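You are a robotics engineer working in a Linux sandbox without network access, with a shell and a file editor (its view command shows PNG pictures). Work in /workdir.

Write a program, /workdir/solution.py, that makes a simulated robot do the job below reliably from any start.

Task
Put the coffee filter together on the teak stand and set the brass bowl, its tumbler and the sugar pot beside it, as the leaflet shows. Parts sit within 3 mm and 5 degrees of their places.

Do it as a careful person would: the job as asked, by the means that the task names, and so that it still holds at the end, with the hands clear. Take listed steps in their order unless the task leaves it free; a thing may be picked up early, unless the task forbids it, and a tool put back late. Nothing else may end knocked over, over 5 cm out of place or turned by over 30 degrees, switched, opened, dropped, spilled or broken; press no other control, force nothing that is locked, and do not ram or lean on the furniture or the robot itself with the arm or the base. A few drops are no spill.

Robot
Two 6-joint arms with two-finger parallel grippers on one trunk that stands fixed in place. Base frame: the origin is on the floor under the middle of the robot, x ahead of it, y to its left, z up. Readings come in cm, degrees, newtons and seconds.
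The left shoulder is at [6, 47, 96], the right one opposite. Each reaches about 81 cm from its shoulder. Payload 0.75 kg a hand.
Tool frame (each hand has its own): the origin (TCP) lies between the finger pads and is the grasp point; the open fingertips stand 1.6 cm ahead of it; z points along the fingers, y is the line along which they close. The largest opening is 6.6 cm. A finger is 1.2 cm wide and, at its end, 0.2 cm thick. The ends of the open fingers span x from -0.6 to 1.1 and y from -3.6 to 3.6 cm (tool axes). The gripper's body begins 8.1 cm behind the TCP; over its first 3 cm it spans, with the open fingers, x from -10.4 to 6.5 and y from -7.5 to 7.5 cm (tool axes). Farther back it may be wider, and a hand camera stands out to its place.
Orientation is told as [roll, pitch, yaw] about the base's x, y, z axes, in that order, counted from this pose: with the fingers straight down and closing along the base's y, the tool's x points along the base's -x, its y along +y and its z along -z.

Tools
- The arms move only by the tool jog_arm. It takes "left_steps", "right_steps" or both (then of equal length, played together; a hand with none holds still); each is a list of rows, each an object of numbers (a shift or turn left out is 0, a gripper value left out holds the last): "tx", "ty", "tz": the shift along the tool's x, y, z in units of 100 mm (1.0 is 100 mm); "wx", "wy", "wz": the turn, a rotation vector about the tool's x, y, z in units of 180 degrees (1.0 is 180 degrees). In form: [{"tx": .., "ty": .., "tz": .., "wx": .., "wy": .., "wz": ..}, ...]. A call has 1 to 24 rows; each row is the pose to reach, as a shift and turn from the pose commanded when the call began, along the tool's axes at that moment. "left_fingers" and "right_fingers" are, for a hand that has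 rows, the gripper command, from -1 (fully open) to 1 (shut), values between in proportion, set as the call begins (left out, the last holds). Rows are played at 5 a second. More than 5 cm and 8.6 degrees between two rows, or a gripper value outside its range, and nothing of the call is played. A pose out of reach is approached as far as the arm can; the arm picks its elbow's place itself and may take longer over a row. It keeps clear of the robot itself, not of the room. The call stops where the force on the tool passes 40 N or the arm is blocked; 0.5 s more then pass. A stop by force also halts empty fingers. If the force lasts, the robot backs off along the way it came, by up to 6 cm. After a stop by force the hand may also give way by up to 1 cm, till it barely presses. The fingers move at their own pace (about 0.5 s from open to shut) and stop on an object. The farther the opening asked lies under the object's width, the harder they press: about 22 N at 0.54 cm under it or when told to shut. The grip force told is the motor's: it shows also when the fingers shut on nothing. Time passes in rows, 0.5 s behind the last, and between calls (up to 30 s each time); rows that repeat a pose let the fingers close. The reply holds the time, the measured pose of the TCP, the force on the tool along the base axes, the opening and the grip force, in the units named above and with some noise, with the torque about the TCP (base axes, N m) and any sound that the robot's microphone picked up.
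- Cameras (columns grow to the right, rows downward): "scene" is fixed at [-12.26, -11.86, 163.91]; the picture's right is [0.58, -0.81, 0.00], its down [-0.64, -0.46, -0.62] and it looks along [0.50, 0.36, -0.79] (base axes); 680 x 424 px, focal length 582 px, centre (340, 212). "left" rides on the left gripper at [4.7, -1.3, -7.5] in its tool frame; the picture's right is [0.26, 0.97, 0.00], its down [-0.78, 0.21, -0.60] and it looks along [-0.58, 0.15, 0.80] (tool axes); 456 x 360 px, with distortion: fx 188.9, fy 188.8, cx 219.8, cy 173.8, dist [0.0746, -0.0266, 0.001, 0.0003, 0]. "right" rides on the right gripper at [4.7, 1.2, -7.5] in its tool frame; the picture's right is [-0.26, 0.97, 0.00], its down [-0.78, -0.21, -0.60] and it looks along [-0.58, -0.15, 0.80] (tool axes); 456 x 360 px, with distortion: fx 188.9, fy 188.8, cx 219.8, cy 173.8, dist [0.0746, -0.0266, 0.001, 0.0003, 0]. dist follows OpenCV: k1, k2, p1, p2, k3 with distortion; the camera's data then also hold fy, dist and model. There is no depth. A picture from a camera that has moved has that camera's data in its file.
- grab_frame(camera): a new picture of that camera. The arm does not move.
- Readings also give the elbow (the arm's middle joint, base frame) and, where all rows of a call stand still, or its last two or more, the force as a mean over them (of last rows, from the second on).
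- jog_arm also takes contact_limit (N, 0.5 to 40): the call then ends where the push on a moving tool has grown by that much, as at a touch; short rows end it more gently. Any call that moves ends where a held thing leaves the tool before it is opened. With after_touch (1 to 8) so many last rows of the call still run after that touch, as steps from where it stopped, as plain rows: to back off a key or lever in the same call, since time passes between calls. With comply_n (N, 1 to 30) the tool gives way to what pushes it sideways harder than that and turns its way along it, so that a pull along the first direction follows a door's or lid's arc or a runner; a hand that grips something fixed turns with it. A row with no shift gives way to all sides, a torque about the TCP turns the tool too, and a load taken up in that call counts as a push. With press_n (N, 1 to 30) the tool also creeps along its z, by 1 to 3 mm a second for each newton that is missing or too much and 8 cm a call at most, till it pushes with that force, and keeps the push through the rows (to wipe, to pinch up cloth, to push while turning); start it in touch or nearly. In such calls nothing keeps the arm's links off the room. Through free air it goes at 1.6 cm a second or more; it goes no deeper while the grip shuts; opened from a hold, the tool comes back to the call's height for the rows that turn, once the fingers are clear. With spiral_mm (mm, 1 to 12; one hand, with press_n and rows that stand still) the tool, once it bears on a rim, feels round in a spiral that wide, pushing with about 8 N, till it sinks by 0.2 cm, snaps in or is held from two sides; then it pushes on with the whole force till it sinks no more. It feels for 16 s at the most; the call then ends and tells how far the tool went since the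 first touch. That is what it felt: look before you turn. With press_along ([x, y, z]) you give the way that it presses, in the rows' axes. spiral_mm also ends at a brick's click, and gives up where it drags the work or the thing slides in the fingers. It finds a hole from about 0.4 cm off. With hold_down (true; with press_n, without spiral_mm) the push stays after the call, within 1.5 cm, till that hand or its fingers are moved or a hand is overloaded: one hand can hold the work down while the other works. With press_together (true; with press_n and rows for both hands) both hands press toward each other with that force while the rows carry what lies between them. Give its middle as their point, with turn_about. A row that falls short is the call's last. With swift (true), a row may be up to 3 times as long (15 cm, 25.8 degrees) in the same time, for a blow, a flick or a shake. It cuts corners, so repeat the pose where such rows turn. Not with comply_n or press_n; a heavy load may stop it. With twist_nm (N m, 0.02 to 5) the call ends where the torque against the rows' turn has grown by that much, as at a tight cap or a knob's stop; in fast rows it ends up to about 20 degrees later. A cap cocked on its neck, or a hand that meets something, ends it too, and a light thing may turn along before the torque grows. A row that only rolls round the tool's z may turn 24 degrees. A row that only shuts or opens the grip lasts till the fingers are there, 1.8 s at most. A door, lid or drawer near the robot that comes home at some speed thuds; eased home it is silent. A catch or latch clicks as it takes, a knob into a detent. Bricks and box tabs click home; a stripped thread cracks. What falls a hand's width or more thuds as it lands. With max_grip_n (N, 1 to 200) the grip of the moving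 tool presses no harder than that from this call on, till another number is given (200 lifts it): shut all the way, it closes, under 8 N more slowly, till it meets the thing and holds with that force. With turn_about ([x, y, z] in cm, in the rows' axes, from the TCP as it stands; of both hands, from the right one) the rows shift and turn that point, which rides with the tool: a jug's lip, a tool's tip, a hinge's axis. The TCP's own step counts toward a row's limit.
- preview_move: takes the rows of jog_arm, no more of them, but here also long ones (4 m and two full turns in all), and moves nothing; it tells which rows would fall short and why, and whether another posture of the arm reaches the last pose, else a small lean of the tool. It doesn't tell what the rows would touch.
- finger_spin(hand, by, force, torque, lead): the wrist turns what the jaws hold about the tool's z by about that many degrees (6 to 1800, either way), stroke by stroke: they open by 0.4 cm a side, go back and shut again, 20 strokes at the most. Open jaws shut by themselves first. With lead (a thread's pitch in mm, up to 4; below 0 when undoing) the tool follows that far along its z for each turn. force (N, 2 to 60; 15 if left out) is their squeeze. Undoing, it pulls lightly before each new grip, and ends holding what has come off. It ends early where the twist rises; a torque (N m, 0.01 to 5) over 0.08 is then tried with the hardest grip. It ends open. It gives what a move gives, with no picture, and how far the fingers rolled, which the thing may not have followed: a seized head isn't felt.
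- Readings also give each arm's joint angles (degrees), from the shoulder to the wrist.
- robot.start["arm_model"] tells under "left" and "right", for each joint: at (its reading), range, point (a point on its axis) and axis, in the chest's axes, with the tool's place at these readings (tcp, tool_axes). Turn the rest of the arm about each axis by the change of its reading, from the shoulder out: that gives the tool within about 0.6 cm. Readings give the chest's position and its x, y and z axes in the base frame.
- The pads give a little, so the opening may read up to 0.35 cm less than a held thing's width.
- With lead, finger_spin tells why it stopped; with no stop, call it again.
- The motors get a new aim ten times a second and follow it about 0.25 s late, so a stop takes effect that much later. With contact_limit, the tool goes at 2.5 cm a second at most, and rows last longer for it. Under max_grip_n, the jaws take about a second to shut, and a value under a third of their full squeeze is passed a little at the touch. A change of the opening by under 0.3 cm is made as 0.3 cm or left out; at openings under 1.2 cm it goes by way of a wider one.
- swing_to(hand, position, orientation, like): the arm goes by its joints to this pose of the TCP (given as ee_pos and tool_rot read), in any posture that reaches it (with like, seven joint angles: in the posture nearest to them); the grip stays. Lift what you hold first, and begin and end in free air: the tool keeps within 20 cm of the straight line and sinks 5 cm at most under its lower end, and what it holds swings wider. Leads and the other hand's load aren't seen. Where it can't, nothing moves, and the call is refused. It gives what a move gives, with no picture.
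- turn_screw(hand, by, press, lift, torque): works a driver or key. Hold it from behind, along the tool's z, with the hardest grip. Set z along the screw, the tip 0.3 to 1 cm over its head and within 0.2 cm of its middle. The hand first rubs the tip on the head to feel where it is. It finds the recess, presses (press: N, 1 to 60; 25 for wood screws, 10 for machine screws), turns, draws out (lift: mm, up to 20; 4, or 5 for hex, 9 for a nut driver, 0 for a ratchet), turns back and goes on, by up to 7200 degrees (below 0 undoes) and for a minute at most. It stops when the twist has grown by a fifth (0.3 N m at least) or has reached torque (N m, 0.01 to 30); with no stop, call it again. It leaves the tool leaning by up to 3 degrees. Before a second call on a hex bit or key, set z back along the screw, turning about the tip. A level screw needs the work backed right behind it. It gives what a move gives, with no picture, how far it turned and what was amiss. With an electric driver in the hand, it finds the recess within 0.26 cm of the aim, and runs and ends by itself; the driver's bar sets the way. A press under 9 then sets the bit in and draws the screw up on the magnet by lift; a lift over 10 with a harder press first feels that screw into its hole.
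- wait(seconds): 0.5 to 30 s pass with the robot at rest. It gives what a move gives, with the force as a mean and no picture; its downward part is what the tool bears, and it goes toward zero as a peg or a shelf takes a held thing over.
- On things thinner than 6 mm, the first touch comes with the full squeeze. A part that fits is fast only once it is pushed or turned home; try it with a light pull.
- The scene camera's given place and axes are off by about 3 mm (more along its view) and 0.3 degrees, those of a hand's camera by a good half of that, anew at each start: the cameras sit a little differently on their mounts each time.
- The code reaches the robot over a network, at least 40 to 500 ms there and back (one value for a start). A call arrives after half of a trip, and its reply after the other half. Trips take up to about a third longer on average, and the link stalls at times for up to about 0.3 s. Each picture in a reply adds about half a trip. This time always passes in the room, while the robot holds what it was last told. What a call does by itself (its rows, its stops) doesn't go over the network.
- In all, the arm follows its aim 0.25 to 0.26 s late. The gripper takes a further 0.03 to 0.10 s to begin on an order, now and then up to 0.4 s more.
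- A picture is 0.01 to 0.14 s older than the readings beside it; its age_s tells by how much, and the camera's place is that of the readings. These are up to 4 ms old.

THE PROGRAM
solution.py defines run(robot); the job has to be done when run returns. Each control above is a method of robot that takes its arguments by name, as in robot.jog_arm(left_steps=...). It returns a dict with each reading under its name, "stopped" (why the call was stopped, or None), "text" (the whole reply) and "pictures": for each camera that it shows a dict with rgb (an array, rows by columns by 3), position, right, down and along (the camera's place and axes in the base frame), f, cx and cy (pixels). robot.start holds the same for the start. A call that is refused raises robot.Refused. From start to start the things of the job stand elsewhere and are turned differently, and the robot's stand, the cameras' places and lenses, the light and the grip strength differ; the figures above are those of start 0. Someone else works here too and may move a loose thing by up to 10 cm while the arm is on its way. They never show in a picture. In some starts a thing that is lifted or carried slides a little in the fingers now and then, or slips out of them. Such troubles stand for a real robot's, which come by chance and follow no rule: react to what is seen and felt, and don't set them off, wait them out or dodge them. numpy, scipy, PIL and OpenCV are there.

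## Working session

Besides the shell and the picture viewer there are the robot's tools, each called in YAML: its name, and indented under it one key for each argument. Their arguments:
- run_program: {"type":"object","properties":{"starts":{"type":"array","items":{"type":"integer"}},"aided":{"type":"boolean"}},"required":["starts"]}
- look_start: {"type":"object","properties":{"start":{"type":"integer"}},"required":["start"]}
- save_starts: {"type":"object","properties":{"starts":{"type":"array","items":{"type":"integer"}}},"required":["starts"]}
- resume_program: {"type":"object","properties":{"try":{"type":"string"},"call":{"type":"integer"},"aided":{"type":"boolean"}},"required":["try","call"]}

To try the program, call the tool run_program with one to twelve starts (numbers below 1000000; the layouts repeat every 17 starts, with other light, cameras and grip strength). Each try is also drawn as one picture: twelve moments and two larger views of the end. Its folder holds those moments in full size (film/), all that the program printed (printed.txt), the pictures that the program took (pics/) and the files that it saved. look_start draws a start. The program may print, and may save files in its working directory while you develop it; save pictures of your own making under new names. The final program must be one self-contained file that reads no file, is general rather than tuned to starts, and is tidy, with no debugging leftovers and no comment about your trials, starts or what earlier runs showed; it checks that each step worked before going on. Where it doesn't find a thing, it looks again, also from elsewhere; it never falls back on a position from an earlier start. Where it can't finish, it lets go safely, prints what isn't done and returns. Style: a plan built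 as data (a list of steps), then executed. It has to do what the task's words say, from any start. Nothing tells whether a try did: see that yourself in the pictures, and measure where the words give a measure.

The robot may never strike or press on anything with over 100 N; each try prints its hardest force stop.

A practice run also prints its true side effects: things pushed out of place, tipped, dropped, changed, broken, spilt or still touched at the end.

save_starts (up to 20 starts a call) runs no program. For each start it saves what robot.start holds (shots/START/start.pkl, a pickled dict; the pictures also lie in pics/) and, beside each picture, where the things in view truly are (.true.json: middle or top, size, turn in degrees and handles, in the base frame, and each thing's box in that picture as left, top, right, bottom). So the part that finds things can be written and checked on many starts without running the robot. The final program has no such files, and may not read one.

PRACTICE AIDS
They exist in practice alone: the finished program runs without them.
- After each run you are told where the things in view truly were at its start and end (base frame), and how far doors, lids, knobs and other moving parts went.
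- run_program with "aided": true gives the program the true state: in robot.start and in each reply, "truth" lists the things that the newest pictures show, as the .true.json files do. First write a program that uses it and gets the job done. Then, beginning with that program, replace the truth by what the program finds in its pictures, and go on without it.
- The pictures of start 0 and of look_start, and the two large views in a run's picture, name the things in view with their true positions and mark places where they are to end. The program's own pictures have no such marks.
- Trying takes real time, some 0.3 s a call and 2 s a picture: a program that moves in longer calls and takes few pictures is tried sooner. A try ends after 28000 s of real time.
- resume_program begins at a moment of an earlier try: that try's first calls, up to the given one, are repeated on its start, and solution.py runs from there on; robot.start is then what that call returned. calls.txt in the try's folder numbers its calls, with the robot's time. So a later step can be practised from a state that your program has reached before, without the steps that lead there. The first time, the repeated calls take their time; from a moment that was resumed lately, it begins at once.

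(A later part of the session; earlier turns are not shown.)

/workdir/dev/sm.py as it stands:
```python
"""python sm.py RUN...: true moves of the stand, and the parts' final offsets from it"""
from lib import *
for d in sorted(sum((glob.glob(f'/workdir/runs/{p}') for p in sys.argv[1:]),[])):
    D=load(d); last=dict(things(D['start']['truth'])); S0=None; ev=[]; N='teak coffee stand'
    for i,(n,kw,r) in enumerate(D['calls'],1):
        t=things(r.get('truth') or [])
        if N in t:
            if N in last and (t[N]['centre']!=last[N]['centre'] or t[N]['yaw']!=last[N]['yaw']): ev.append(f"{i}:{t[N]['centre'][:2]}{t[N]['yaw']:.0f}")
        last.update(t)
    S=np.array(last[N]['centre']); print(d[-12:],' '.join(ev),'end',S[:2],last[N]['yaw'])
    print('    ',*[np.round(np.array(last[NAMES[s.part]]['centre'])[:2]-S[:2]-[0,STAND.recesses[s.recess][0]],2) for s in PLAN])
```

```bash
cd /workdir; export OMP_NUM_THREADS=1 OPENBLAS_NUM_THREADS=1; python dev/sm.py '033_*'; python - <<'E'
import glob,re,collections,numpy as np
m=collections.defaultdict(list)
for f in glob.glob('runs/0[23][0-9]_*/notes.txt'):
    if int(f[5:8])<24: continue
    last=''
    for l in open(f):
        g=re.match(r'(\d+) grasp (.*?) [\d.-]+ ',l)
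        if g: last=g[2]; first=True
        g=re.match(r'(\d+) load \S+ ([\d.]+)/(\d+)',l)
        if g: m[last,first].append((float(g[2]),f[5:17],g[1])); first=False
        g=re.match(r'(\d+) sight (.*?) ([\d.]+) ',l)
        if g: m[g[2],'sight'].append((round(float(g[3]),2),f[5:17],g[1]))
for k,v in sorted(m.items(),key=str):
    v.sort(); print(k,len(v),'median',v[len(v)//2][0],v[:4])
E
cat runs/032_start241/pics/279_left.json; grep -n "seat\|off\|SLID" runs/033_start236/notes.txt | cut -c1-120
```

```text
033_start236 60:[45.4, 2.4]-90 213:[45.4, 2.3]-90 220:[45.4, 2.4]-90 222:[45.5, 2.4]-90 229:[45.6, 2.4]-89 230:[45.6, 2.5]-89 253:[45.6, 2.4]-89 339:[45.6, 2.5]-89 end [45.6  2.5] -89.0
     [-0.2  0. ] [-0.3  0. ] [-0.3 -0.1] [-0.2  0. ] [-0.1  0. ] [ 0.1 -0.2] [ 0.2 -0.1]
033_start241  end [50.5 17.3] -90.0
     [-0.1  0.1] [-0.1  0.1] [-0.1  0.1] [-0.1  0.1] [-0.1 -0.1] [0. 0.] [ 0.  -0.1]
('brass bowl teak  0.00/0 brass 0.61/214 [44.11 -8.8 ', 'sight') 1 median 76.0 [(76.0, '028_start212', '161')]
('brass bowl teak  0.00/0 brass 0.62/224 [44.09 -8.77', 'sight') 1 median 76.0 [(76.0, '028_start212', '158')]
('brass bowl teak  0.00/0 brass 0.74/224 [51.15 -3.22 75.99]', 'sight') 1 median 0.0 [(0.0, '028_start221', '157')]
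('brass bowl teak  0.00/0 brass 0.75/158 [', 'sight') 1 median 55.37 [(55.37, '028_start215', '167')]
('brass bowl teak  0.00/0 brass 0.76/172 [', 'sight') 1 median 44.9 [(44.9, '028_start211', '163')]
('brass bowl teak  0.00/0 brass 0.76/186 [51.08 -3.27', 'sight') 1 median 76.0 [(76.0, '028_start221', '154')]
('brass bowl teak  0.00/0 brass 0.77/155 [47.13 -7.7 ', 'sight') 1 median 76.0 [(76.0, '027_start9/n', '337')]
('brass bowl teak  0.00/0 brass 0.78/152 [', 'sight') 1 median 56.4 [(56.4, '028_start220', '161')]
('brass bowl teak  0.00/0 brass 0.79/148 [47.14 -7.71', 'sight') 1 median 76.0 [(76.0, '027_start9/n', '335')]
('brass bowl teak  0.00/0 brass 0.79/157 [', 'sight') 1 median 44.91 [(44.91, '028_start211', '161')]
('brass bowl teak  0.00/0 brass 0.80/199 [50.56 -2.64', 'sight') 1 median 76.0 [(76.0, '028_start216', '149')]
('brass bowl teak  0.00/0 brass 0.80/203 [50.85 -2.1 ', 'sight') 1 median 76.0 [(76.0, '028_start214', '167')]
('brass bowl teak  0.00/0 brass 0.81/139 [', 'sight') 1 median 56.4 [(56.4, '028_start220', '159')]
('brass bowl teak  0.00/0 brass 0.81/145 [', 'sight') 1 median 56.4 [(56.4, '027_start11/', '365')]
('brass bowl teak  0.00/0 brass 0.81/169 [45.31 -8.88', 'sight') 1 median 76.0 [(76.0, '028_start213', '173')]
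('brass bowl teak  0.00/0 brass 0.81/214 [49.78 -2.31', 'sight') 1 median 76.0 [(76.0, '028_start217', '156')]
('brass bowl teak  0.00/0 brass 0.81/216 [51.08 -2.86', 'sight') 1 median 76.0 [(76.0, '027_start1/n', '288')]
('brass bowl teak  0.00/0 brass 0.81/221 [50.57 -2.62', 'sight') 1 median 76.0 [(76.0, '028_start216', '152')]
('brass bowl teak  0.00/0 brass 0.82/148 [45.3  -8.91', 'sight') 1 median 76.0 [(76.0, '028_start213', '171')]
('brass bowl teak  0.00/0 brass 0.82/154 [', 'sight') 1 median 43.8 [(43.8, '028_start210', '167')]
('brass bowl teak  0.00/0 brass 0.83/227 [49.77 -2.32', 'sight') 1 median 76.0 [(76.0, '028_start217', '153')]
('brass bowl teak  0.00/0 brass 0.84/185 [51.03 -2.87', 'sight') 1 median 76.0 [(76.0, '027_start1/n', '285')]
('brass bowl teak  0.26/15 brass 0.80/171 [', 'sight') 1 median 43.8 [(43.8, '028_start210', '169')]
('brass bowl teak  0.36/16 brass 0.77/174 [', 'sight') 1 median 56.35 [(56.35, '027_start11/', '368')]
('brass bowl teak  0.52/156 brass 0.59/195 [50.91', 'sight') 1 median 17.26 [(17.26, '028_start216', '188')]
('brass bowl teak  0.53/165 brass 0.63/199 [51.13', 'sight') 1 median 17.61 [(17.61, '028_start221', '196')]
('brass bowl teak  0.53/17 brass 0.74/176 [', 'sight') 1 median 55.18 [(55.18, '028_start215', '169')]
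('brass bowl teak  0.54/67 brass 0.67/172 [', 'sight') 1 median 43.42 [(43.42, '028_start219', '184')]
('brass bowl teak  0.55/159 brass 0.61/194 [51.19', 'sight') 1 median 17.81 [(17.81, '028_start214', '204')]
('brass bowl teak  0.55/82 brass 0.66/181 [', 'sight') 1 median 43.37 [(43.37, '028_start219', '182')]
('brass bowl teak  0.58/111 brass 0.60/190 [47.39', 'sight') 1 median 13.69 [(13.69, '027_start9/n', '373')]
('brass bowl teak  0.59/12 brass 0.82/218 [50.64 -2.17 75.99]', 'sight') 1 median 0.0 [(0.0, '028_start214', '170')]
('brass bowl teak  0.59/143 brass 0.63/194 [51.32', 'sight') 1 median 18.47 [(18.47, '027_start1/n', '349')]
('brass bowl teak  0.60/151 brass 0.60/192 [50.15', 'sight') 1 median 17.55 [(17.55, '028_start217', '189')]
('brass bowl teak  0.62/123 brass 0.55/190 [55.67 ', 'sight') 1 median 2.93 [(2.93, '028_start215', '204')]
('brass bowl teak  0.65/116 brass 0.68/200 [45.72', 'sight') 1 median 12.6 [(12.6, '028_start213', '223')]
('brass bowl teak  0.65/129 brass 0.68/212 [51.59', 'sight') 1 median 15.05 [(15.05, '027_start1/n', '328')]
('brass bowl teak  0.66/147 brass 0.58/191 [44.43', 'sight') 1 median 11.06 [(11.06, '028_start212', '196')]
('brass bowl teak  0.67/138 brass 0.61/228 [51.61', 'sight') 1 median 15.04 [(15.04, '027_start1/n', '325')]
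('brass bowl teak  0.69/42 brass 0.75/178 [', 'sight') 1 median 44.45 [(44.45, '028_start218', '166')]
('brass bowl teak  0.69/42 brass 0.76/171 [', 'sight') 1 median 44.44 [(44.44, '028_start218', '168')]
('brass bowl teak  0.69/79 brass 0.63/146 [45.28 ', 'sight') 1 median 2.44 [(2.44, '028_start218', '203')]
('brass bowl teak  0.70/110 brass 0.63/177 [55.73 ', 'sight') 1 median 1.78 [(1.78, '028_start220', '198')]
('brass bowl teak  0.72/80 brass 0.63/166 [44.   ', 'sight') 1 median 2.93 [(2.93, '028_start210', '204')]
('brass bowl teak  0.73/61 brass 0.58/159 [45.44 ', 'sight') 1 median 3.13 [(3.13, '028_start219', '214')]
('brass bowl teak  0.74/89 brass 0.65/169 [44.43 ', 'sight') 1 median 2.95 [(2.95, '028_start211', '204')]
('brass bowl teak  0.75/111 brass 0.70/185 [57.03 ', 'sight') 1 median 1.9 [(1.9, '027_start11/', '404')]
('brass bowl', 'sight') 68 median 0.73 [(0.48, '029_start231', '157'), (0.5, '029_start231', '160'), (0.53, '029_start229', '183'), (0.53, '029_start231', '193')]
('brass bowl', False) 129 median 0.63 [(0.46, '029_start231', '190'), (0.48, '029_start231', '185'), (0.49, '029_start231', '187'), (0.51, '033_start241', '210')]
('brass bowl', True) 39 median 0.63 [(0.49, '029_start231', '168'), (0.51, '028_start218', '175'), (0.52, '028_start219', '191'), (0.53, '029_start229', '162')]
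('brass tumbler teak  0.53/132 brass 0.65/156 [34.44 ', 'sight') 1 median 2.88 [(2.88, '027_start9/n', '382')]
('brass tumbler teak  0.61/141 brass 0.67/158 [38.72 ', 'sight') 1 median 8.66 [(8.66, '028_start216', '192')]
('brass tumbler teak  0.61/147 brass 0.66/171 [34.44 ', 'sight') 1 median 2.88 [(2.88, '027_start9/n', '380')]
('brass tumbler teak  0.62/73 brass 0.77/120 [55.87 ', 'sight') 1 median 1.62 [(1.62, '028_start220', '243')]
('brass tumbler teak  0.63/139 brass 0.65/159 [32.68 -0.35 76.02]', 'sight') 1 median 0.0 [(0.0, '028_start212', '201')]
('brass tumbler teak  0.64/130 brass 0.64/155 [35.28 ', 'sight') 1 median 3.56 [(3.56, '027_start9/n', '434')]
('brass tumbler teak  0.64/136 brass 0.67/159 [38.27 ', 'sight') 1 median 5.86 [(5.86, '028_start217', '193')]
('brass tumbler teak  0.66/147 brass 0.72/157 [37.38', 'sight') 1 median 10.39 [(10.39, '028_start221', '200')]
('brass tumbler teak  0.66/154 brass 0.72/161 [37.01 ', 'sight') 1 median 9.84 [(9.84, '028_start214', '208')]
('brass tumbler teak  0.66/162 brass 0.69/171 [32.69 -0.35 76.01]', 'sight') 1 median 0.0 [(0.0, '028_start212', '198')]
('brass tumbler teak  0.68/122 brass 0.61/153 [32.37 -7.07 76.02]', 'sight') 1 median 0.0 [(0.0, '028_start219', '218')]
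('brass tumbler teak  0.68/125 brass 0.68/117 [47.39', 'sight') 1 median 13.46 [(13.46, '027_start9/n', '468')]
('brass tumbler teak  0.68/143 brass 0.71/168 [38.28 ', 'sight') 1 median 5.88 [(5.88, '028_start217', '191')]
('brass tumbler teak  0.68/145 brass 0.73/118 [51.24', 'sight') 1 median 17.59 [(17.59, '028_start221', '229')]
('brass tumbler teak  0.68/85 brass 0.80/121 [57.16 ', 'sight') 1 median 1.86 [(1.86, '027_start11/', '443')]
('brass tumbler teak  0.69/157 brass 0.72/168 [37.41', 'sight') 1 median 10.41 [(10.41, '028_start221', '198')]
('brass tumbler teak  0.69/92 brass 0.70/115 [45.61 ', 'sight') 1 median 3.01 [(3.01, '028_start219', '258')]
('brass tumbler teak  0.70/155 brass 0.71/117 [45.69', 'sight') 1 median 12.37 [(12.37, '028_start213', '263')]
('brass tumbler teak  0.70/158 brass 0.60/161 [45.31', 'sight') 1 median 12.99 [(12.99, '027_start9/n', '408')]
('brass tumbler teak  0.71/141 brass 0.66/168 [35.28 ', 'sight') 1 median 3.56 [(3.56, '027_start9/n', '432')]
('brass tumbler teak  0.71/147 brass 0.66/167 [32.41 -7.07 76.01]', 'sight') 1 median 0.0 [(0.0, '028_start219', '216')]
('brass tumbler teak  0.71/149 brass 0.77/121 [51.32', 'sight') 1 median 17.79 [(17.79, '028_start214', '243')]
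('brass tumbler teak  0.71/151 brass 0.68/168 [38.76 ', 'sight') 1 median 8.64 [(8.64, '028_start216', '190')]
('brass tumbler teak  0.71/153 brass 0.73/171 [37.02 ', 'sight') 1 median 9.86 [(9.86, '028_start214', '206')]
('brass tumbler teak  0.71/187 brass 0.80/163 [45.75 -6.19', 'sight') 1 median 76.0 [(76.0, '027_start11/', '411')]
('brass tumbler teak  0.71/86 brass 0.82/115 [55.64 ', 'sight') 1 median 2.73 [(2.73, '028_start215', '245')]
('brass tumbler teak  0.72/108 brass 0.73/117 [44.46', 'sight') 1 median 11.02 [(11.02, '028_start212', '235')]
('brass tumbler teak  0.72/120 brass 0.81/162 [', 'sight') 1 median 42.62 [(42.62, '028_start220', '208')]
('brass tumbler teak  0.72/134 brass 0.67/158 [32.83 ', 'sight') 1 median 1.68 [(1.68, '028_start213', '233')]
('brass tumbler teak  0.73/113 brass 0.80/156 [45.77 -6.17', 'sight') 1 median 76.0 [(76.0, '027_start11/', '414')]
('brass tumbler teak  0.73/121 brass 0.64/150 [33.62 -6.47 76.02]', 'sight') 1 median 0.0 [(0.0, '028_start211', '208')]
('brass tumbler teak  0.73/136 brass 0.74/117 [50.08', 'sight') 1 median 17.42 [(17.42, '028_start217', '225')]
('brass tumbler teak  0.73/136 brass 0.75/118 [50.95', 'sight') 1 median 17.18 [(17.18, '028_start216', '223')]
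('brass tumbler teak  0.73/138 brass 0.75/118 [51.29', 'sight') 1 median 18.36 [(18.36, '027_start1/n', '383')]
('brass tumbler teak  0.73/150 brass 0.72/171 [36.63 ', 'sight') 1 median 9.05 [(9.05, '027_start1/n', '351')]
('brass tumbler teak  0.73/92 brass 0.70/119 [44.47 ', 'sight') 1 median 2.96 [(2.96, '028_start211', '237')]
('brass tumbler teak  0.74/139 brass 0.68/149 [30.94 -5.26 76.02]', 'sight') 1 median 0.0 [(0.0, '028_start218', '207')]
('brass tumbler teak  0.74/142 brass 0.67/153 [33.61 -6.47 76.01]', 'sight') 1 median 0.0 [(0.0, '028_start211', '206')]
('brass tumbler teak  0.74/146 brass 0.83/176 [', 'sight') 1 median 42.61 [(42.61, '028_start220', '205')]
('brass tumbler teak  0.74/89 brass 0.75/113 [44.07 ', 'sight') 1 median 2.89 [(2.89, '028_start210', '241')]
('brass tumbler teak  0.75/126 brass 0.70/153 [30.16 -8.2  76.03]', 'sight') 1 median 0.0 [(0.0, '028_start210', '208')]
('brass tumbler teak  0.75/148 brass 0.68/170 [32.84 ', 'sight') 1 median 1.68 [(1.68, '028_start213', '230')]
('brass tumbler teak  0.75/153 brass 0.72/157 [36.61 ', 'sight') 1 median 9.05 [(9.05, '027_start1/n', '353')]
('brass tumbler teak  0.75/88 brass 0.65/114 [45.25 ', 'sight') 1 median 2.5 [(2.5, '028_start218', '241')]
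('brass tumbler teak  0.76/141 brass 0.73/161 [30.19 -8.19 76.02]', 'sight') 1 median 0.0 [(0.0, '028_start210', '206')]
('brass tumbler teak  0.76/145 brass 0.72/150 [30.96 -5.26 76.01]', 'sight') 1 median 0.0 [(0.0, '028_start218', '205')]
('brass tumbler teak  0.76/182 brass 0.81/164 [44.45 -5.33 76.01]', 'sight') 1 median 0.0 [(0.0, '028_start215', '211')]
('brass tumbler teak  0.80/122 brass 0.82/159 [44.48 -5.31 76.01]', 'sight') 1 median 0.0 [(0.0, '028_start215', '214')]
('brass tumbler', 'sight') 71 median 0.69 [(0.6, '029_start229', '187'), (0.62, '029_start231', '198'), (0.62, '030_start228', '209'), (0.63, '029_start229', '185')]
('brass tumbler', False) 128 median 0.66 [(0.56, '029_start227', '281'), (0.57, '031_start227', '279'), (0.58, '028_start218', '227'), (0.58, '029_start227', '273')]
('brass tumbler', True) 40 median 0.64 [(0.55, '029_start231', '204'), (0.59, '027_start9/n', '390'), (0.59, '028_start219', '224'), (0.59, '029_start227', '208')]
('lid teak  0.55/167 lid 0.76/111 [33.65', 'sight') 1 median 13.23 [(13.23, '027_start9/n', '299')]
('lid teak  0.55/168 lid 0.74/113 [30.38 ', 'sight') 1 median 1.7 [(1.7, '028_start210', '129')]
('lid teak  0.55/171 lid 0.75/112 [33.85', 'sight') 1 median 13.28 [(13.28, '027_start9/n', '262')]
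('lid teak  0.58/162 lid 0.72/112 [33.63', 'sight') 1 median 13.24 [(13.24, '027_start9/n', '297')]
('lid teak  0.59/160 lid 0.78/111 [32.2 ', 'sight') 1 median 10.28 [(10.28, '028_start212', '123')]
('lid teak  0.59/164 lid 0.74/113 [30.39 ', 'sight') 1 median 1.73 [(1.73, '028_start210', '127')]
('lid teak  0.60/165 lid 0.73/112 [33.86', 'sight') 1 median 13.31 [(13.31, '027_start9/n', '260')]
('lid teak  0.61/138 lid 0.76/112 [32.57 ', 'sight') 1 median 4.33 [(4.33, '028_start211', '124')]
('lid teak  0.61/153 lid 0.75/113 [32.22', 'sight') 1 median 10.3 [(10.3, '028_start212', '121')]
('lid teak  0.61/235 lid 0.83/112 [39.62', 'sight') 1 median 18.37 [(18.37, '028_start221', '125')]
('lid teak  0.62/183 lid 0.83/112 [37.23', 'sight') 1 median 18.14 [(18.14, '028_start214', '135')]
('lid teak  0.63/159 lid 0.83/112 [45.68 ', 'sight') 1 median 2.28 [(2.28, '027_start11/', '324')]
('lid teak  0.63/161 lid 0.80/111 [32.67 ', 'sight') 1 median 2.45 [(2.45, '028_start219', '149')]
('lid teak  0.63/162 lid 0.80/113 [40.57 ', 'sight') 1 median 2.55 [(2.55, '028_start220', '119')]
('lid teak  0.64/136 lid 0.73/114 [32.58 ', 'sight') 1 median 4.34 [(4.34, '028_start211', '122')]
('lid teak  0.64/146 lid 0.80/111 [37.81', 'sight') 1 median 17.85 [(17.85, '028_start216', '116')]
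('lid teak  0.65/143 lid 0.78/113 [37.8 ', 'sight') 1 median 17.87 [(17.87, '028_start216', '114')]
('lid teak  0.65/166 lid 0.79/112 [32.05', 'sight') 1 median 12.0 [(12.0, '028_start213', '132')]
('lid teak  0.66/137 lid 0.80/112 [34.04 ', 'sight') 1 median 4.68 [(4.68, '028_start218', '134')]
('lid teak  0.67/154 lid 0.76/88 [45.27', 'sight') 1 median 12.09 [(12.09, '028_start218', '161')]
('lid teak  0.67/162 lid 0.83/112 [44.23 ', 'sight') 1 median 3.13 [(3.13, '028_start215', '127')]
('lid teak  0.67/176 lid 0.81/113 [37.22', 'sight') 1 median 18.15 [(18.15, '028_start214', '133')]
('lid teak  0.67/246 lid 0.77/113 [39.59', 'sight') 1 median 18.37 [(18.37, '028_start221', '123')]
('lid teak  0.68/141 lid 0.76/113 [34.05 ', 'sight') 1 median 4.68 [(4.68, '028_start218', '132')]
('lid teak  0.68/163 lid 0.79/114 [45.69 ', 'sight') 1 median 2.27 [(2.27, '027_start11/', '322')]
('lid teak  0.68/165 lid 0.77/113 [32.05', 'sight') 1 median 12.03 [(12.03, '028_start213', '129')]
('lid teak  0.68/75 lid 0.66/89 [47.55', 'sight') 1 median 23.06 [(23.06, '027_start9/n', '329')]
('lid teak  0.68/85 lid 0.67/92 [43.98', 'sight') 1 median 12.21 [(12.21, '028_start210', '162')]
('lid teak  0.69/156 lid 0.73/112 [32.67 ', 'sight') 1 median 2.46 [(2.46, '028_start219', '147')]
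('lid teak  0.69/174 lid 0.80/112 [40.56 ', 'sight') 1 median 2.54 [(2.54, '028_start220', '121')]
('lid teak  0.69/83 lid 0.68/91 [44.37', 'sight') 1 median 20.64 [(20.64, '028_start212', '155')]
('lid teak  0.70/138 lid 0.74/92 [57.13', 'sight') 1 median 11.51 [(11.51, '027_start11/', '358')]
< truncated lines 138-348 >
...'301')]
('sugar pot teak  0.64/119 sugar 0.73/90 [37.39 -0.54 76.02]', 'sight') 1 median 0.0 [(0.0, '026_start0/n', '85')]
('sugar pot teak  0.64/36 sugar 0.70/90 [34.67 -7.65', 'sight') 1 median 76.0 [(76.0, '025_start8/n', '163')]
('sugar pot teak  0.64/41 sugar 0.72/94 [37.12 -5.42', 'sight') 1 median 76.0 [(76.0, '028_start217', '230')]
('sugar pot teak  0.64/97 sugar 0.60/95 [45.39 -6.61 77.03]', 'sight') 1 median 0.8 [(0.8, '028_start219', '309')]
('sugar pot teak  0.65/100 sugar 0.62/95 [44.32 -6.7  77.04]', 'sight') 1 median 0.24 [(0.24, '028_start211', '274')]
('sugar pot teak  0.65/111 sugar 0.63/96 [50.11 ', 'sight') 1 median 8.01 [(8.01, '028_start217', '264')]
('sugar pot teak  0.65/36 sugar 0.73/90 [34.73 -7.49', 'sight') 1 median 76.0 [(76.0, '025_start8/n', '120')]
('sugar pot teak  0.65/95 sugar 0.63/95 [51.16 ', 'sight') 1 median 8.95 [(8.95, '027_start1/n', '456')]
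('sugar pot teak  0.66/113 sugar 0.61/96 [44.35 ', 'sight') 1 median 1.42 [(1.42, '028_start212', '272')]
('sugar pot teak  0.66/33 sugar 0.10/92 [', 'sight') 1 median 32.33 [(32.33, '028_start219', '260')]
('sugar pot teak  0.66/50 sugar 0.76/89 [34.67 -7.66', 'sight') 1 median 76.0 [(76.0, '025_start8/n', '161')]
('sugar pot teak  0.66/58 sugar 0.71/93 [', 'sight') 1 median 32.07 [(32.07, '028_start218', '246')]
('sugar pot teak  0.66/83 sugar 0.73/93 [38.01 ', 'sight') 1 median 1.95 [(1.95, '027_start1/n', '426')]
('sugar pot teak  0.66/93 sugar 0.59/96 [56.79 -7.79 76.98]', 'sight') 1 median 0.4 [(0.4, '027_start11/', '484')]
('sugar pot teak  0.67/107 sugar 0.60/95 [51.14 ', 'sight') 1 median 8.08 [(8.08, '028_start214', '283')]
('sugar pot teak  0.67/121 sugar 0.75/90 [37.42 -0.53 76.01]', 'sight') 1 median 0.0 [(0.0, '026_start0/n', '82')]
('sugar pot teak  0.67/73 sugar 0.69/94 [35.39 -1.25 76.02]', 'sight') 1 median 0.35 [(0.35, '028_start216', '271')]
('sugar pot teak  0.67/87 sugar 0.75/92 [35.39 -1.21', 'sight') 1 median 76.0 [(76.0, '028_start216', '268')]
('sugar pot teak  0.68/103 sugar 0.76/93 [37.84 ', 'sight') 1 median 0.68 [(0.68, '027_start1/n', '387')]
('sugar pot teak  0.68/42 sugar 0.63/94 [', 'sight') 1 median 45.24 [(45.24, '028_start215', '252')]
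('sugar pot teak  0.68/61 sugar 0.67/93 [', 'sight') 1 median 40.68 [(40.68, '028_start219', '278')]
('sugar pot teak  0.68/65 sugar 0.68/93 [36.19 -5.22 76.01]', 'sight') 1 median 0.0 [(0.0, '028_start216', '225')]
('sugar pot teak  0.68/99 sugar 0.56/96 [55.69 -6.69 77.01]', 'sight') 1 median 0.34 [(0.34, '028_start215', '286')]
('sugar pot teak  0.69/102 sugar 0.64/95 [43.85 -6.84 77.04]', 'sight') 1 median 0.21 [(0.21, '028_start210', '287')]
('sugar pot teak  0.69/119 sugar 0.73/91 [', 'sight') 1 median 32.97 [(32.97, '026_start7/n', '112')]
('sugar pot teak  0.69/126 sugar 0.73/92 [', 'sight') 1 median 32.75 [(32.75, '026_start7/n', '72')]
('sugar pot teak  0.69/57 sugar 0.73/93 [', 'sight') 1 median 32.08 [(32.08, '028_start218', '243')]
('sugar pot teak  0.69/93 sugar 0.60/96 [47.23 ', 'sight') 1 median 3.86 [(3.86, '027_start9/n', '511')]
('sugar pot teak  0.70/37 sugar 0.70/95 [', 'sight') 1 median 46.33 [(46.33, '027_start11/', '453')]
('sugar pot teak  0.70/61 sugar 0.70/93 [36.21 -5.23 76.01]', 'sight') 1 median 0.0 [(0.0, '028_start216', '227')]
('sugar pot teak  0.71/119 sugar 0.72/91 [', 'sight') 1 median 32.95 [(32.95, '026_start7/n', '114')]
('sugar pot teak  0.72/58 sugar 0.76/95 [37.12 -5.44', 'sight') 1 median 76.0 [(76.0, '028_start217', '227')]
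('sugar pot teak  0.73/115 sugar 0.71/91 [', 'sight') 1 median 32.72 [(32.72, '026_start7/n', '74')]
('sugar pot teak  0.73/50 sugar 0.71/94 [', 'sight') 1 median 31.86 [(31.86, '028_start211', '239')]
('sugar pot teak  0.74/119 sugar 0.76/94 [37.86 ', 'sight') 1 median 0.68 [(0.68, '027_start1/n', '385')]
('sugar pot teak  0.74/43 sugar 0.72/95 [', 'sight') 1 median 46.33 [(46.33, '027_start11/', '450')]
('sugar pot teak  0.74/52 sugar 0.71/93 [', 'sight') 1 median 31.85 [(31.85, '028_start211', '241')]
('sugar pot teak  0.75/170 sugar 0.78/92 [34.74 -7.49 76.01]', 'sight') 1 median 0.0 [(0.0, '024_start8/n', '32')]
('sugar pot teak  0.76/163 sugar 0.76/92 [34.73 -7.47 76.01]', 'sight') 1 median 0.0 [(0.0, '024_start8/n', '34')]
('sugar pot teak  0.77/51 sugar 0.15/91 [37.33 -1.67', 'sight') 1 median 76.0 [(76.0, '026_start0/n', '121')]
('sugar pot', 'sight') 68 median 0.68 [(0.54, '029_start229', '253'), (0.56, '029_start231', '263'), (0.57, '029_start229', '221'), (0.6, '029_start227', '363')]
('sugar pot', False) 125 median 0.69 [(0.47, '028_start220', '285'), (0.51, '028_start215', '283'), (0.54, '027_start9/n', '508'), (0.54, '029_start229', '250')]
('sugar pot', True) 48 median 0.57 [(0.46, '028_start215', '262'), (0.48, '027_start9/n', '484'), (0.5, '028_start212', '248'), (0.5, '028_start220', '260')]
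('upper pot teak  0.00/0 upper 0.46/129 [38.55', 'sight') 1 median 38.14 [(38.14, '027_start1/n', '112')]
('upper pot teak  0.00/0 upper 0.51/122 [38.51', 'sight') 1 median 37.71 [(37.71, '027_start1/n', '115')]
('upper pot teak  0.00/0 upper 0.67/142 [30.63', 'sight') 1 median 22.45 [(22.45, '027_start4/n', '93')]
('upper pot teak  0.00/0 upper 0.70/142 [38.32', 'sight') 2 median 45.9 [(45.88, '027_start1/n', '175'), (45.9, '027_start1/n', '177')]
('upper pot teak  0.00/0 upper 0.71/142 [30.56', 'sight') 1 median 22.41 [(22.41, '027_start4/n', '91')]
('upper pot teak  0.49/19 upper 0.86/142 [37.31', 'sight') 1 median 33.88 [(33.88, '028_start216', '53')]
('upper pot teak  0.54/276 upper 0.82/142 [37.06', 'sight') 1 median 21.75 [(21.75, '025_start6/n', '134')]
('upper pot teak  0.55/27 upper 0.85/142 [37.3 ', 'sight') 1 median 33.9 [(33.9, '028_start216', '51')]
('upper pot teak  0.60/122 upper 0.69/142 [45.41', 'sight') 1 median 11.76 [(11.76, '027_start14/', '85')]
('upper pot teak  0.60/139 upper 0.79/142 [44.47', 'sight') 1 median 20.65 [(20.65, '028_start212', '83')]
('upper pot teak  0.61/279 upper 0.83/142 [37.06', 'sight') 1 median 21.73 [(21.73, '025_start6/n', '132')]
('upper pot teak  0.63/137 upper 0.79/142 [44.54', 'sight') 1 median 12.56 [(12.56, '028_start211', '89')]
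('upper pot teak  0.63/325 upper 0.83/142 [34.14', 'sight') 1 median 21.1 [(21.1, '025_start6/n', '101')]
('upper pot teak  0.63/98 upper 0.79/142 [47.83', 'sight') 1 median 23.27 [(23.27, '027_start9/n', '82')]
('upper pot teak  0.65/111 upper 0.81/142 [45.47', 'sight') 1 median 12.71 [(12.71, '028_start219', '95')]
('upper pot teak  0.65/21 upper 0.80/142 [51.2 ', 'sight') 1 median 28.0 [(28.0, '027_start1/n', '210')]
('upper pot teak  0.66/125 upper 0.81/142 [45.18', 'sight') 1 median 12.03 [(12.03, '028_start218', '91')]
('upper pot teak  0.67/127 upper 0.80/142 [45.6 ', 'sight') 1 median 22.14 [(22.14, '028_start213', '83')]
('upper pot teak  0.67/127 upper 0.82/142 [51.13', 'sight') 1 median 27.47 [(27.47, '028_start214', '94')]
('upper pot teak  0.67/136 upper 0.80/142 [50.11', 'sight') 1 median 27.12 [(27.12, '028_start217', '83')]
('upper pot teak  0.67/329 upper 0.88/142 [34.12', 'sight') 1 median 21.09 [(21.09, '025_start6/n', '99')]
('upper pot teak  0.67/74 upper 0.77/142 [45.49', 'sight') 1 median 11.55 [(11.55, '027_start4/n', '123')]
('upper pot teak  0.68/138 upper 0.65/129 [52.9 ', 'sight') 1 median 11.48 [(11.48, '026_start2/n', '93')]
('upper pot teak  0.68/38 upper 0.66/142 [34.39', 'sight') 1 median 20.9 [(20.9, '027_start14/', '54')]
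('upper pot teak  0.69/130 upper 0.63/127 [52.9 ', 'sight') 1 median 11.48 [(11.48, '026_start2/n', '95')]
('upper pot teak  0.69/41 upper 0.68/142 [34.4 ', 'sight') 1 median 20.87 [(20.87, '027_start14/', '52')]
('upper pot teak  0.70/210 upper 0.70/142 [44.1 ', 'sight') 1 median 12.27 [(12.27, '028_start210', '80')]
('upper pot teak  0.70/44 upper 0.68/142 [33.05', 'sight') 1 median 33.26 [(33.26, '027_start9/n', '50')]
('upper pot teak  0.71/159 upper 0.61/114 [50.97', 'sight') 1 median 19.5 [(19.5, '027_start11/', '174')]
('upper pot teak  0.71/40 upper 0.76/142 [44.38', 'sight') 1 median 20.02 [(20.02, '028_start220', '54')]
('upper pot teak  0.71/49 upper 0.73/142 [32.75', 'sight') 1 median 20.73 [(20.73, '028_start210', '52')]
('upper pot teak  0.71/50 upper 0.72/142 [33.04', 'sight') 1 median 33.27 [(33.27, '027_start9/n', '48')]
('upper pot teak  0.71/54 upper 0.69/142 [32.74', 'sight') 1 median 20.69 [(20.69, '028_start210', '50')]
('upper pot teak  0.71/98 upper 0.82/142 [43.39', 'sight') 1 median 22.92 [(22.92, '027_start8/n', '93')]
('upper pot teak  0.72/106 upper 0.82/142 [55.72', 'sight') 1 median 11.15 [(11.15, '028_start220', '86')]
('upper pot teak  0.72/34 upper 0.16/138 [36.02', 'sight') 1 median 36.38 [(36.38, '027_start1/n', '151')]
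('upper pot teak  0.72/47 upper 0.72/142 [32.93', 'sight') 1 median 29.59 [(29.59, '028_start212', '53')]
('upper pot teak  0.72/85 upper 0.83/142 [50.96', 'sight') 1 median 27.01 [(27.01, '028_start221', '85')]
('upper pot teak  0.73/201 upper 0.80/142 [50.93', 'sight') 1 median 26.85 [(26.85, '028_start216', '80')]
('upper pot teak  0.73/245 upper 0.72/142 [39.41', 'sight') 1 median 35.85 [(35.85, '026_start2/n', '69')]
('upper pot teak  0.73/42 upper 0.76/142 [30.79', 'sight') 1 median 31.92 [(31.92, '028_start213', '53')]
('upper pot teak  0.73/44 upper 0.78/142 [37.77', 'sight') 1 median 35.34 [(35.34, '028_start221', '58')]
('upper pot teak  0.73/50 upper 0.78/142 [32.93', 'sight') 1 median 29.59 [(29.59, '028_start212', '51')]
('upper pot teak  0.74/154 upper 0.62/115 [50.94', 'sight') 1 median 19.48 [(19.48, '027_start11/', '171')]
('upper pot teak  0.74/254 upper 0.75/142 [39.42', 'sight') 1 median 35.85 [(35.85, '026_start2/n', '67')]
('upper pot teak  0.74/45 upper 0.77/142 [30.78', 'sight') 1 median 31.92 [(31.92, '028_start213', '51')]
('upper pot teak  0.74/46 upper 0.72/142 [37.27', 'sight') 1 median 35.7 [(35.7, '028_start214', '57')]
('upper pot teak  0.74/55 upper 0.81/142 [33.  ', 'sight') 1 median 21.41 [(21.41, '028_start211', '54')]
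('upper pot teak  0.75/40 upper 0.84/142 [44.39', 'sight') 1 median 20.02 [(20.02, '028_start220', '51')]
('upper pot teak  0.75/41 upper 0.70/142 [34.27', 'sight') 1 median 21.12 [(21.12, '028_start218', '58')]
('upper pot teak  0.75/41 upper 0.80/142 [48.1 ', 'sight') 1 median 19.66 [(19.66, '027_start11/', '215')]
('upper pot teak  0.75/41 upper 0.81/142 [48.1 ', 'sight') 1 median 19.66 [(19.66, '027_start11/', '213')]
('upper pot teak  0.75/45 upper 0.75/142 [45.62', 'sight') 1 median 20.27 [(20.27, '027_start11/', '115')]
('upper pot teak  0.75/46 upper 0.73/142 [44.09', 'sight') 1 median 21.22 [(21.22, '028_start215', '51')]
('upper pot teak  0.75/49 upper 0.71/142 [37.98', 'sight') 1 median 37.1 [(37.1, '027_start1/n', '54')]
('upper pot teak  0.75/49 upper 0.81/142 [37.74', 'sight') 1 median 35.35 [(35.35, '028_start221', '56')]
('upper pot teak  0.75/50 upper 0.75/142 [33. ', 'sight') 1 median 21.4 [(21.4, '028_start211', '56')]
('upper pot teak  0.75/50 upper 0.77/142 [37.26', 'sight') 1 median 35.69 [(35.69, '028_start214', '54')]
('upper pot teak  0.75/51 upper 0.69/142 [31.36', 'sight') 1 median 22.54 [(22.54, '028_start219', '54')]
('upper pot teak  0.76/165 upper 0.82/142 [57.25', 'sight') 1 median 11.45 [(11.45, '027_start11/', '246')]
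('upper pot teak  0.76/184 upper 0.84/142 [55.64', 'sight') 1 median 12.38 [(12.38, '028_start215', '83')]
('upper pot teak  0.76/326 upper 0.87/142 [34.16', 'sight') 1 median 21.08 [(21.08, '024_start6/n', '39')]
('upper pot teak  0.76/45 upper 0.74/142 [39.02', 'sight') 1 median 35.43 [(35.43, '028_start217', '52')]
('upper pot teak  0.76/45 upper 0.75/142 [34.28', 'sight') 1 median 21.12 [(21.12, '028_start218', '56')]
('upper pot teak  0.76/46 upper 0.78/142 [39.02', 'sight') 1 median 35.46 [(35.46, '028_start217', '50')]
('upper pot teak  0.76/48 upper 0.74/142 [44.08', 'sight') 1 median 21.22 [(21.22, '028_start215', '48')]
('upper pot teak  0.76/49 upper 0.81/142 [45.6 ', 'sight') 1 median 20.26 [(20.26, '027_start11/', '113')]
('upper pot teak  0.76/53 upper 0.74/142 [31.36', 'sight') 1 median 22.53 [(22.53, '028_start219', '52')]
('upper pot teak  0.76/57 upper 0.84/142 [45.38', 'sight') 1 median 11.45 [(11.45, '027_start4/n', '127')]
('upper pot teak  0.77/51 upper 0.74/142 [37.99', 'sight') 1 median 37.12 [(37.12, '027_start1/n', '52')]
('upper pot teak  0.77/54 upper 0.69/142 [31.38', 'sight') 1 median 31.04 [(31.04, '027_start8/n', '60')]
('upper pot teak  0.77/55 upper 0.83/142 [45.42', 'sight') 1 median 11.46 [(11.46, '027_start4/n', '130')]
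('upper pot teak  0.78/327 upper 0.88/142 [34.16', 'sight') 1 median 21.09 [(21.09, '024_start6/n', '37')]
('upper pot teak  0.78/55 upper 0.72/142 [31.4 ', 'sight') 1 median 31.05 [(31.05, '027_start8/n', '58')]
('upper pot', 'sight') 66 median 0.76 [(0.59, '029_start231', '52'), (0.61, '029_start229', '52'), (0.64, '029_start231', '88'), (0.65, '029_start231', '50')]
('upper pot', False) 132 median 0.72 [(0.63, '029_start231', '74'), (0.64, '029_start231', '78'), (0.64, '029_start231', '85'), (0.66, '027_start14/', '73')]
('upper pot', True) 49 median 0.67 [(0.52, '027_start1/n', '121'), (0.53, '027_start1/n', '184'), (0.56, '027_start11/', '181'), (0.57, '029_start231', '59')]
{"position": [32.66, -0.97, 86.71], "right": [-0.2979, 0.9484, -0.1088], "down": [0.5219, 0.2572, 0.8134], "along": [0.7993, 0.1855, -0.5715], "f": 188.9, "cx": 219.8, "cy": 173.8, "fy": 188.8, "dist": [0.0746, -0.0266, 0.001, 0.0003, 0], "model": "radial", "age_s": 0.129}9:50 seat [0. 0. 0.]
10:50    off [ 0.15 -0.07  0.03] [ 0.15 -0.07  0.03] 0.39
13:61 seat [-0.07  0.04  0.  ]
14:61    off [-0.06  0.06  0.04] [-0.06  0.06  0.04] 0.33
16:64    off [-0.08  0.03 -0.03] [-0.08  0.03 -0.03] 0.32
24:97 seat [0. 0. 0.]
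25:97    off [-0.09  0.05 -0.07] [-0.03 -0.01 -0.07] 0.18
27:100    off [-0.2   0.03 -0.09] [-0.14 -0.02 -0.09] 0.27
47:133 seat [0. 0. 0.]
48:133    off [-0.05 -0.03  0.09] [ 0.07 -0.02  0.09] 0.21
50:136    off [-0.11 -0.07 -0.03] [ 0.01 -0.05 -0.03] 0.81
58:170 seat [0. 0. 0.]
59:170    off [-0.02 -0.01 -0.01] [ 0.11 -0.05 -0.01] 0.53
61:173    off [-0.07  0.06  0.03] [0.07 0.01 0.03] 0.22
69:211 seat [0. 0. 0.]
70:211    off [0.05 0.04 0.31] [0.05 0.04 0.31] 0.69
73:221 seat [-0.02 -0.02  0.  ]
74:221    off [0.08 0.11 0.35] [0.08 0.11 0.35] 0.45
77:230 seat [ 0.1  -0.06  0.  ]
78:230    off [0.11 0.21 0.62] [0.11 0.21 0.62] 3.13
81:242 seat [-0.01  0.05  0.  ]
82:242    off [0.15 0.18 0.77] [0.15 0.18 0.77] 1.29
85:254 seat [-0.23 -0.07  0.  ]
86:254    off [-0.06 -0.16  0.08] [-0.06 -0.16  0.08] 0.24
88:257    off [-0.06  0.06 -0.02] [-0.06  0.06 -0.02] 0.33
96:292 seat [0. 0. 0.]
97:292    off [0.04 0.03 0.03] [ 0.09 -0.05  0.03] 0.27
99:295    off [ 0.1  -0.09  0.04] [ 0.14 -0.17  0.04] 0.31
119:331 seat [0. 0. 0.]
120:331    off [0.03 0.19 0.01] [0.03 0.19 0.01] 0.37
123:338 seat [-0.01 -0.1   0.  ]
124:338    off [ 0.12 -0.05  0.02] [ 0.12 -0.05  0.02] 0.42
126:341    off [ 0.1  -0.07  0.01] [ 0.1  -0.07  0.01] 0.64
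```

```bash
cd /workdir; cat src/4_search.py
```

```text
def ramp(values, low, high):
    return np.clip((values - low) / (high - low), 0, 1)


class TopView:
    """A picture laid flat on a level plane over the table, with its colours told apart."""
    per_cm = 3
    grid = np.moveaxis(np.mgrid[12:80:1 / per_cm, -50:62:1 / per_cm], 0, -1)

    def __init__(self, picture, height):
        self.picture = picture
        seen = carry(inverse(picture.pose), self.points(height))
        self.pixels = picture.pixels(seen).astype(np.float32)
        ahead = seen[..., 2] > 0.5 * length(seen)
        self.known = (picture.shows(self.pixels) & ahead).astype(np.float32)
        rgb = sample(cv2.GaussianBlur(picture.rgb, (0, 0), 0.7), self.pixels)
        red, green, blue = np.moveaxis(rgb, -1, 0)
        warmth = (red - blue) / (np.maximum(red, blue) + 3)
        hue = (green - blue) / np.maximum(red - blue, 2)
        wood = (warmth > 0.3) & (hue < 0.35) & (self.known > 0)
        light = green / (np.median(red[wood]) if wood.any() else 80)
        grey = ramp(np.abs(warmth + 0.07), 0.4, 0.25)
        self.colours = {
            'teak': ramp(warmth, 0.12, 0.25) * ramp(warmth, 0.85, 0.7)
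            * ramp(hue, 0.27, 0.38) * ramp(hue, 0.72, 0.6),
            'brass': ramp(warmth, 0.6, 0.78) * ramp(hue, 0.3, 0.42),
            'steel': grey * ramp(light, 0.2, 0.4),
            'dark': ramp(light, 0.4, 0.2) * ramp(warmth, 0.6, 0.4),
            'white': grey * ramp(light, 0.9, 1.5)}

    @classmethod
    def points(cls, height):
        return np.dstack([cls.grid, np.full(cls.grid.shape[:2], TABLE + height)])

    def offsets(self, reach):
        count = int(reach * self.per_cm)
        return np.mgrid[-count:count + 1, -count:count + 1] / self.per_cm

    def mean(self, values, region):
        """The mean over a region round every place; what isn't seen counts as zero."""
        return cv2.filter2D((values * self.known).astype(np.float32), -1,
                            (region / region.sum()).astype(np.float32),
                            borderType=cv2.BORDER_CONSTANT)

    def shifted(self, layer, offset):
        matrix = np.c_[np.eye(2), -offset[::-1] * self.per_cm]
        return cv2.warpAffine(layer, matrix, layer.shape[1::-1])

    def rim(self, radius):
        """How much brighter it is inside a circle round every place than outside, from -1 to 1."""
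        tone, total = np.log(self.picture.rgb[..., 1] + 12), 0
        for direction in ring(1, 0, 24)[:-1, :2]:
            inner, outer = (sample(tone, self.shifted(self.pixels, direction * (radius + gap)))
                            for gap in (-0.17, 0.17))
            total += np.tanh((inner - outer) / 0.25) * self.shifted(self.known, direction * radius)
        return total / 24


def stand_guesses(picture):
    """Poses of the stand that the teak colour suggests, the likeliest first."""
    view = TopView(picture, STAND.height)
    teak, (x, y) = view.colours['teak'], view.offsets(18)
    guesses = []
    for yaw in range(-90, 90, 5):
        cos, sin = np.cos(np.radians(yaw)), np.sin(np.radians(yaw))
        beyond = np.maximum(np.abs(cos * x + sin * y) - STAND.half_depth,
                            np.abs(cos * y - sin * x) - STAND.half_width)
        score = (view.mean(teak - 0.3, beyond < 0)
                 - view.mean(teak - 0.3, (beyond > 0.5) & (beyond < 3)))
        best = np.unravel_index(score.argmax(), score.shape)
        guesses.append((score[best], frame(np.r_[view.grid[best], TABLE], turn(UP * yaw))))
    return sorted(guesses, key=lambda guess: -guess[0])


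def likeness(picture, part, level):
    """How much every place looks like the part standing at a level, and how much is in view."""
    height = part.rings[0][1]
    rims = [radius + bead for radius, z, bead, _ in part.rings if abs(z - height) < 0.3]
    radius = rims[0]
    view = TopView(picture, level + height)
    distance = np.hypot(*view.offsets(radius + 2))
    colour = view.colours[part.colour]
    score = np.mean([sign * view.rim(size) for size, sign in zip(rims, (1, -1))], 0)
    score += 0.6 * view.mean(colour - 0.5, distance < rims[-1] - 0.25)
    if part.colour != 'dark':
        score -= 0.3 * view.mean(colour, (distance > radius + 0.4) & (distance < radius + 1.2))
    if part is LID:
        knob = TopView(picture, level + part.height - 0.4)
        score += 0.4 * (knob.mean(knob.colours['dark'], distance < 0.7)
                        - 0.5 * knob.mean(1, distance < 0.7))
    return cv2.dilate(score.astype(np.float32), None), view.mean(1, distance < radius + 0.5)


def patchiness(picture, shape):
    """How much every place is amid a patch of a shape's colour, and how much is in view."""
    view = TopView(picture, 0.8 * shape.radius)
    distance, colour = np.hypot(*view.offsets(6)), view.colours[shape.colour]
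    around = view.mean(colour, (distance > 4.5) & (distance < 6))
    return view.mean(colour, distance < 2) - 0.6 * around, view.mean(1, distance < 2)


def pooled(maps):
    """The mean of several pictures' scores, each given with its shares in view."""
    scores, shares = np.sum(maps, 0)
    return scores / np.maximum(shares + 0.1, 1)


def foot_evidence(picture, part, pose):
    """Positive if the foot of a lying pot, and not its grey or dark mouth, mirrors the wood."""
    def colour(points):
        return np.median(sample(picture.rgb, picture.pixels(carry(view, points))[None])[0], 0) + 8

    view, wall = inverse(picture.pose) @ pose, ring(part.radius, part.height / 2, 24)
    wall_red, _, wall_blue = colour(wall[np.argsort(wall @ pose[2, :3])[-5:]])
    dark = (part.colour == 'dark') * 0.6 * (np.median(picture.rgb[..., 0]) + 8)
    evidence = 0
    for z, outward in ((0, -1), (part.height, 1)):
        end = ring(part.radius / 2, z, 8)
        facing = outward * unit(inverse(view)[:3, 3] - z * UP)[2]
        if facing > 0.2 and picture.shows(picture.pixels(carry(view, end))[None]).all():
            red, _, blue = colour(end)
            warm = np.log(red / blue * wall_blue / wall_red) - 0.2 * facing
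            evidence -= outward * (facing - 0.2) * min(warm, 1 - dark / red)
    return evidence
```

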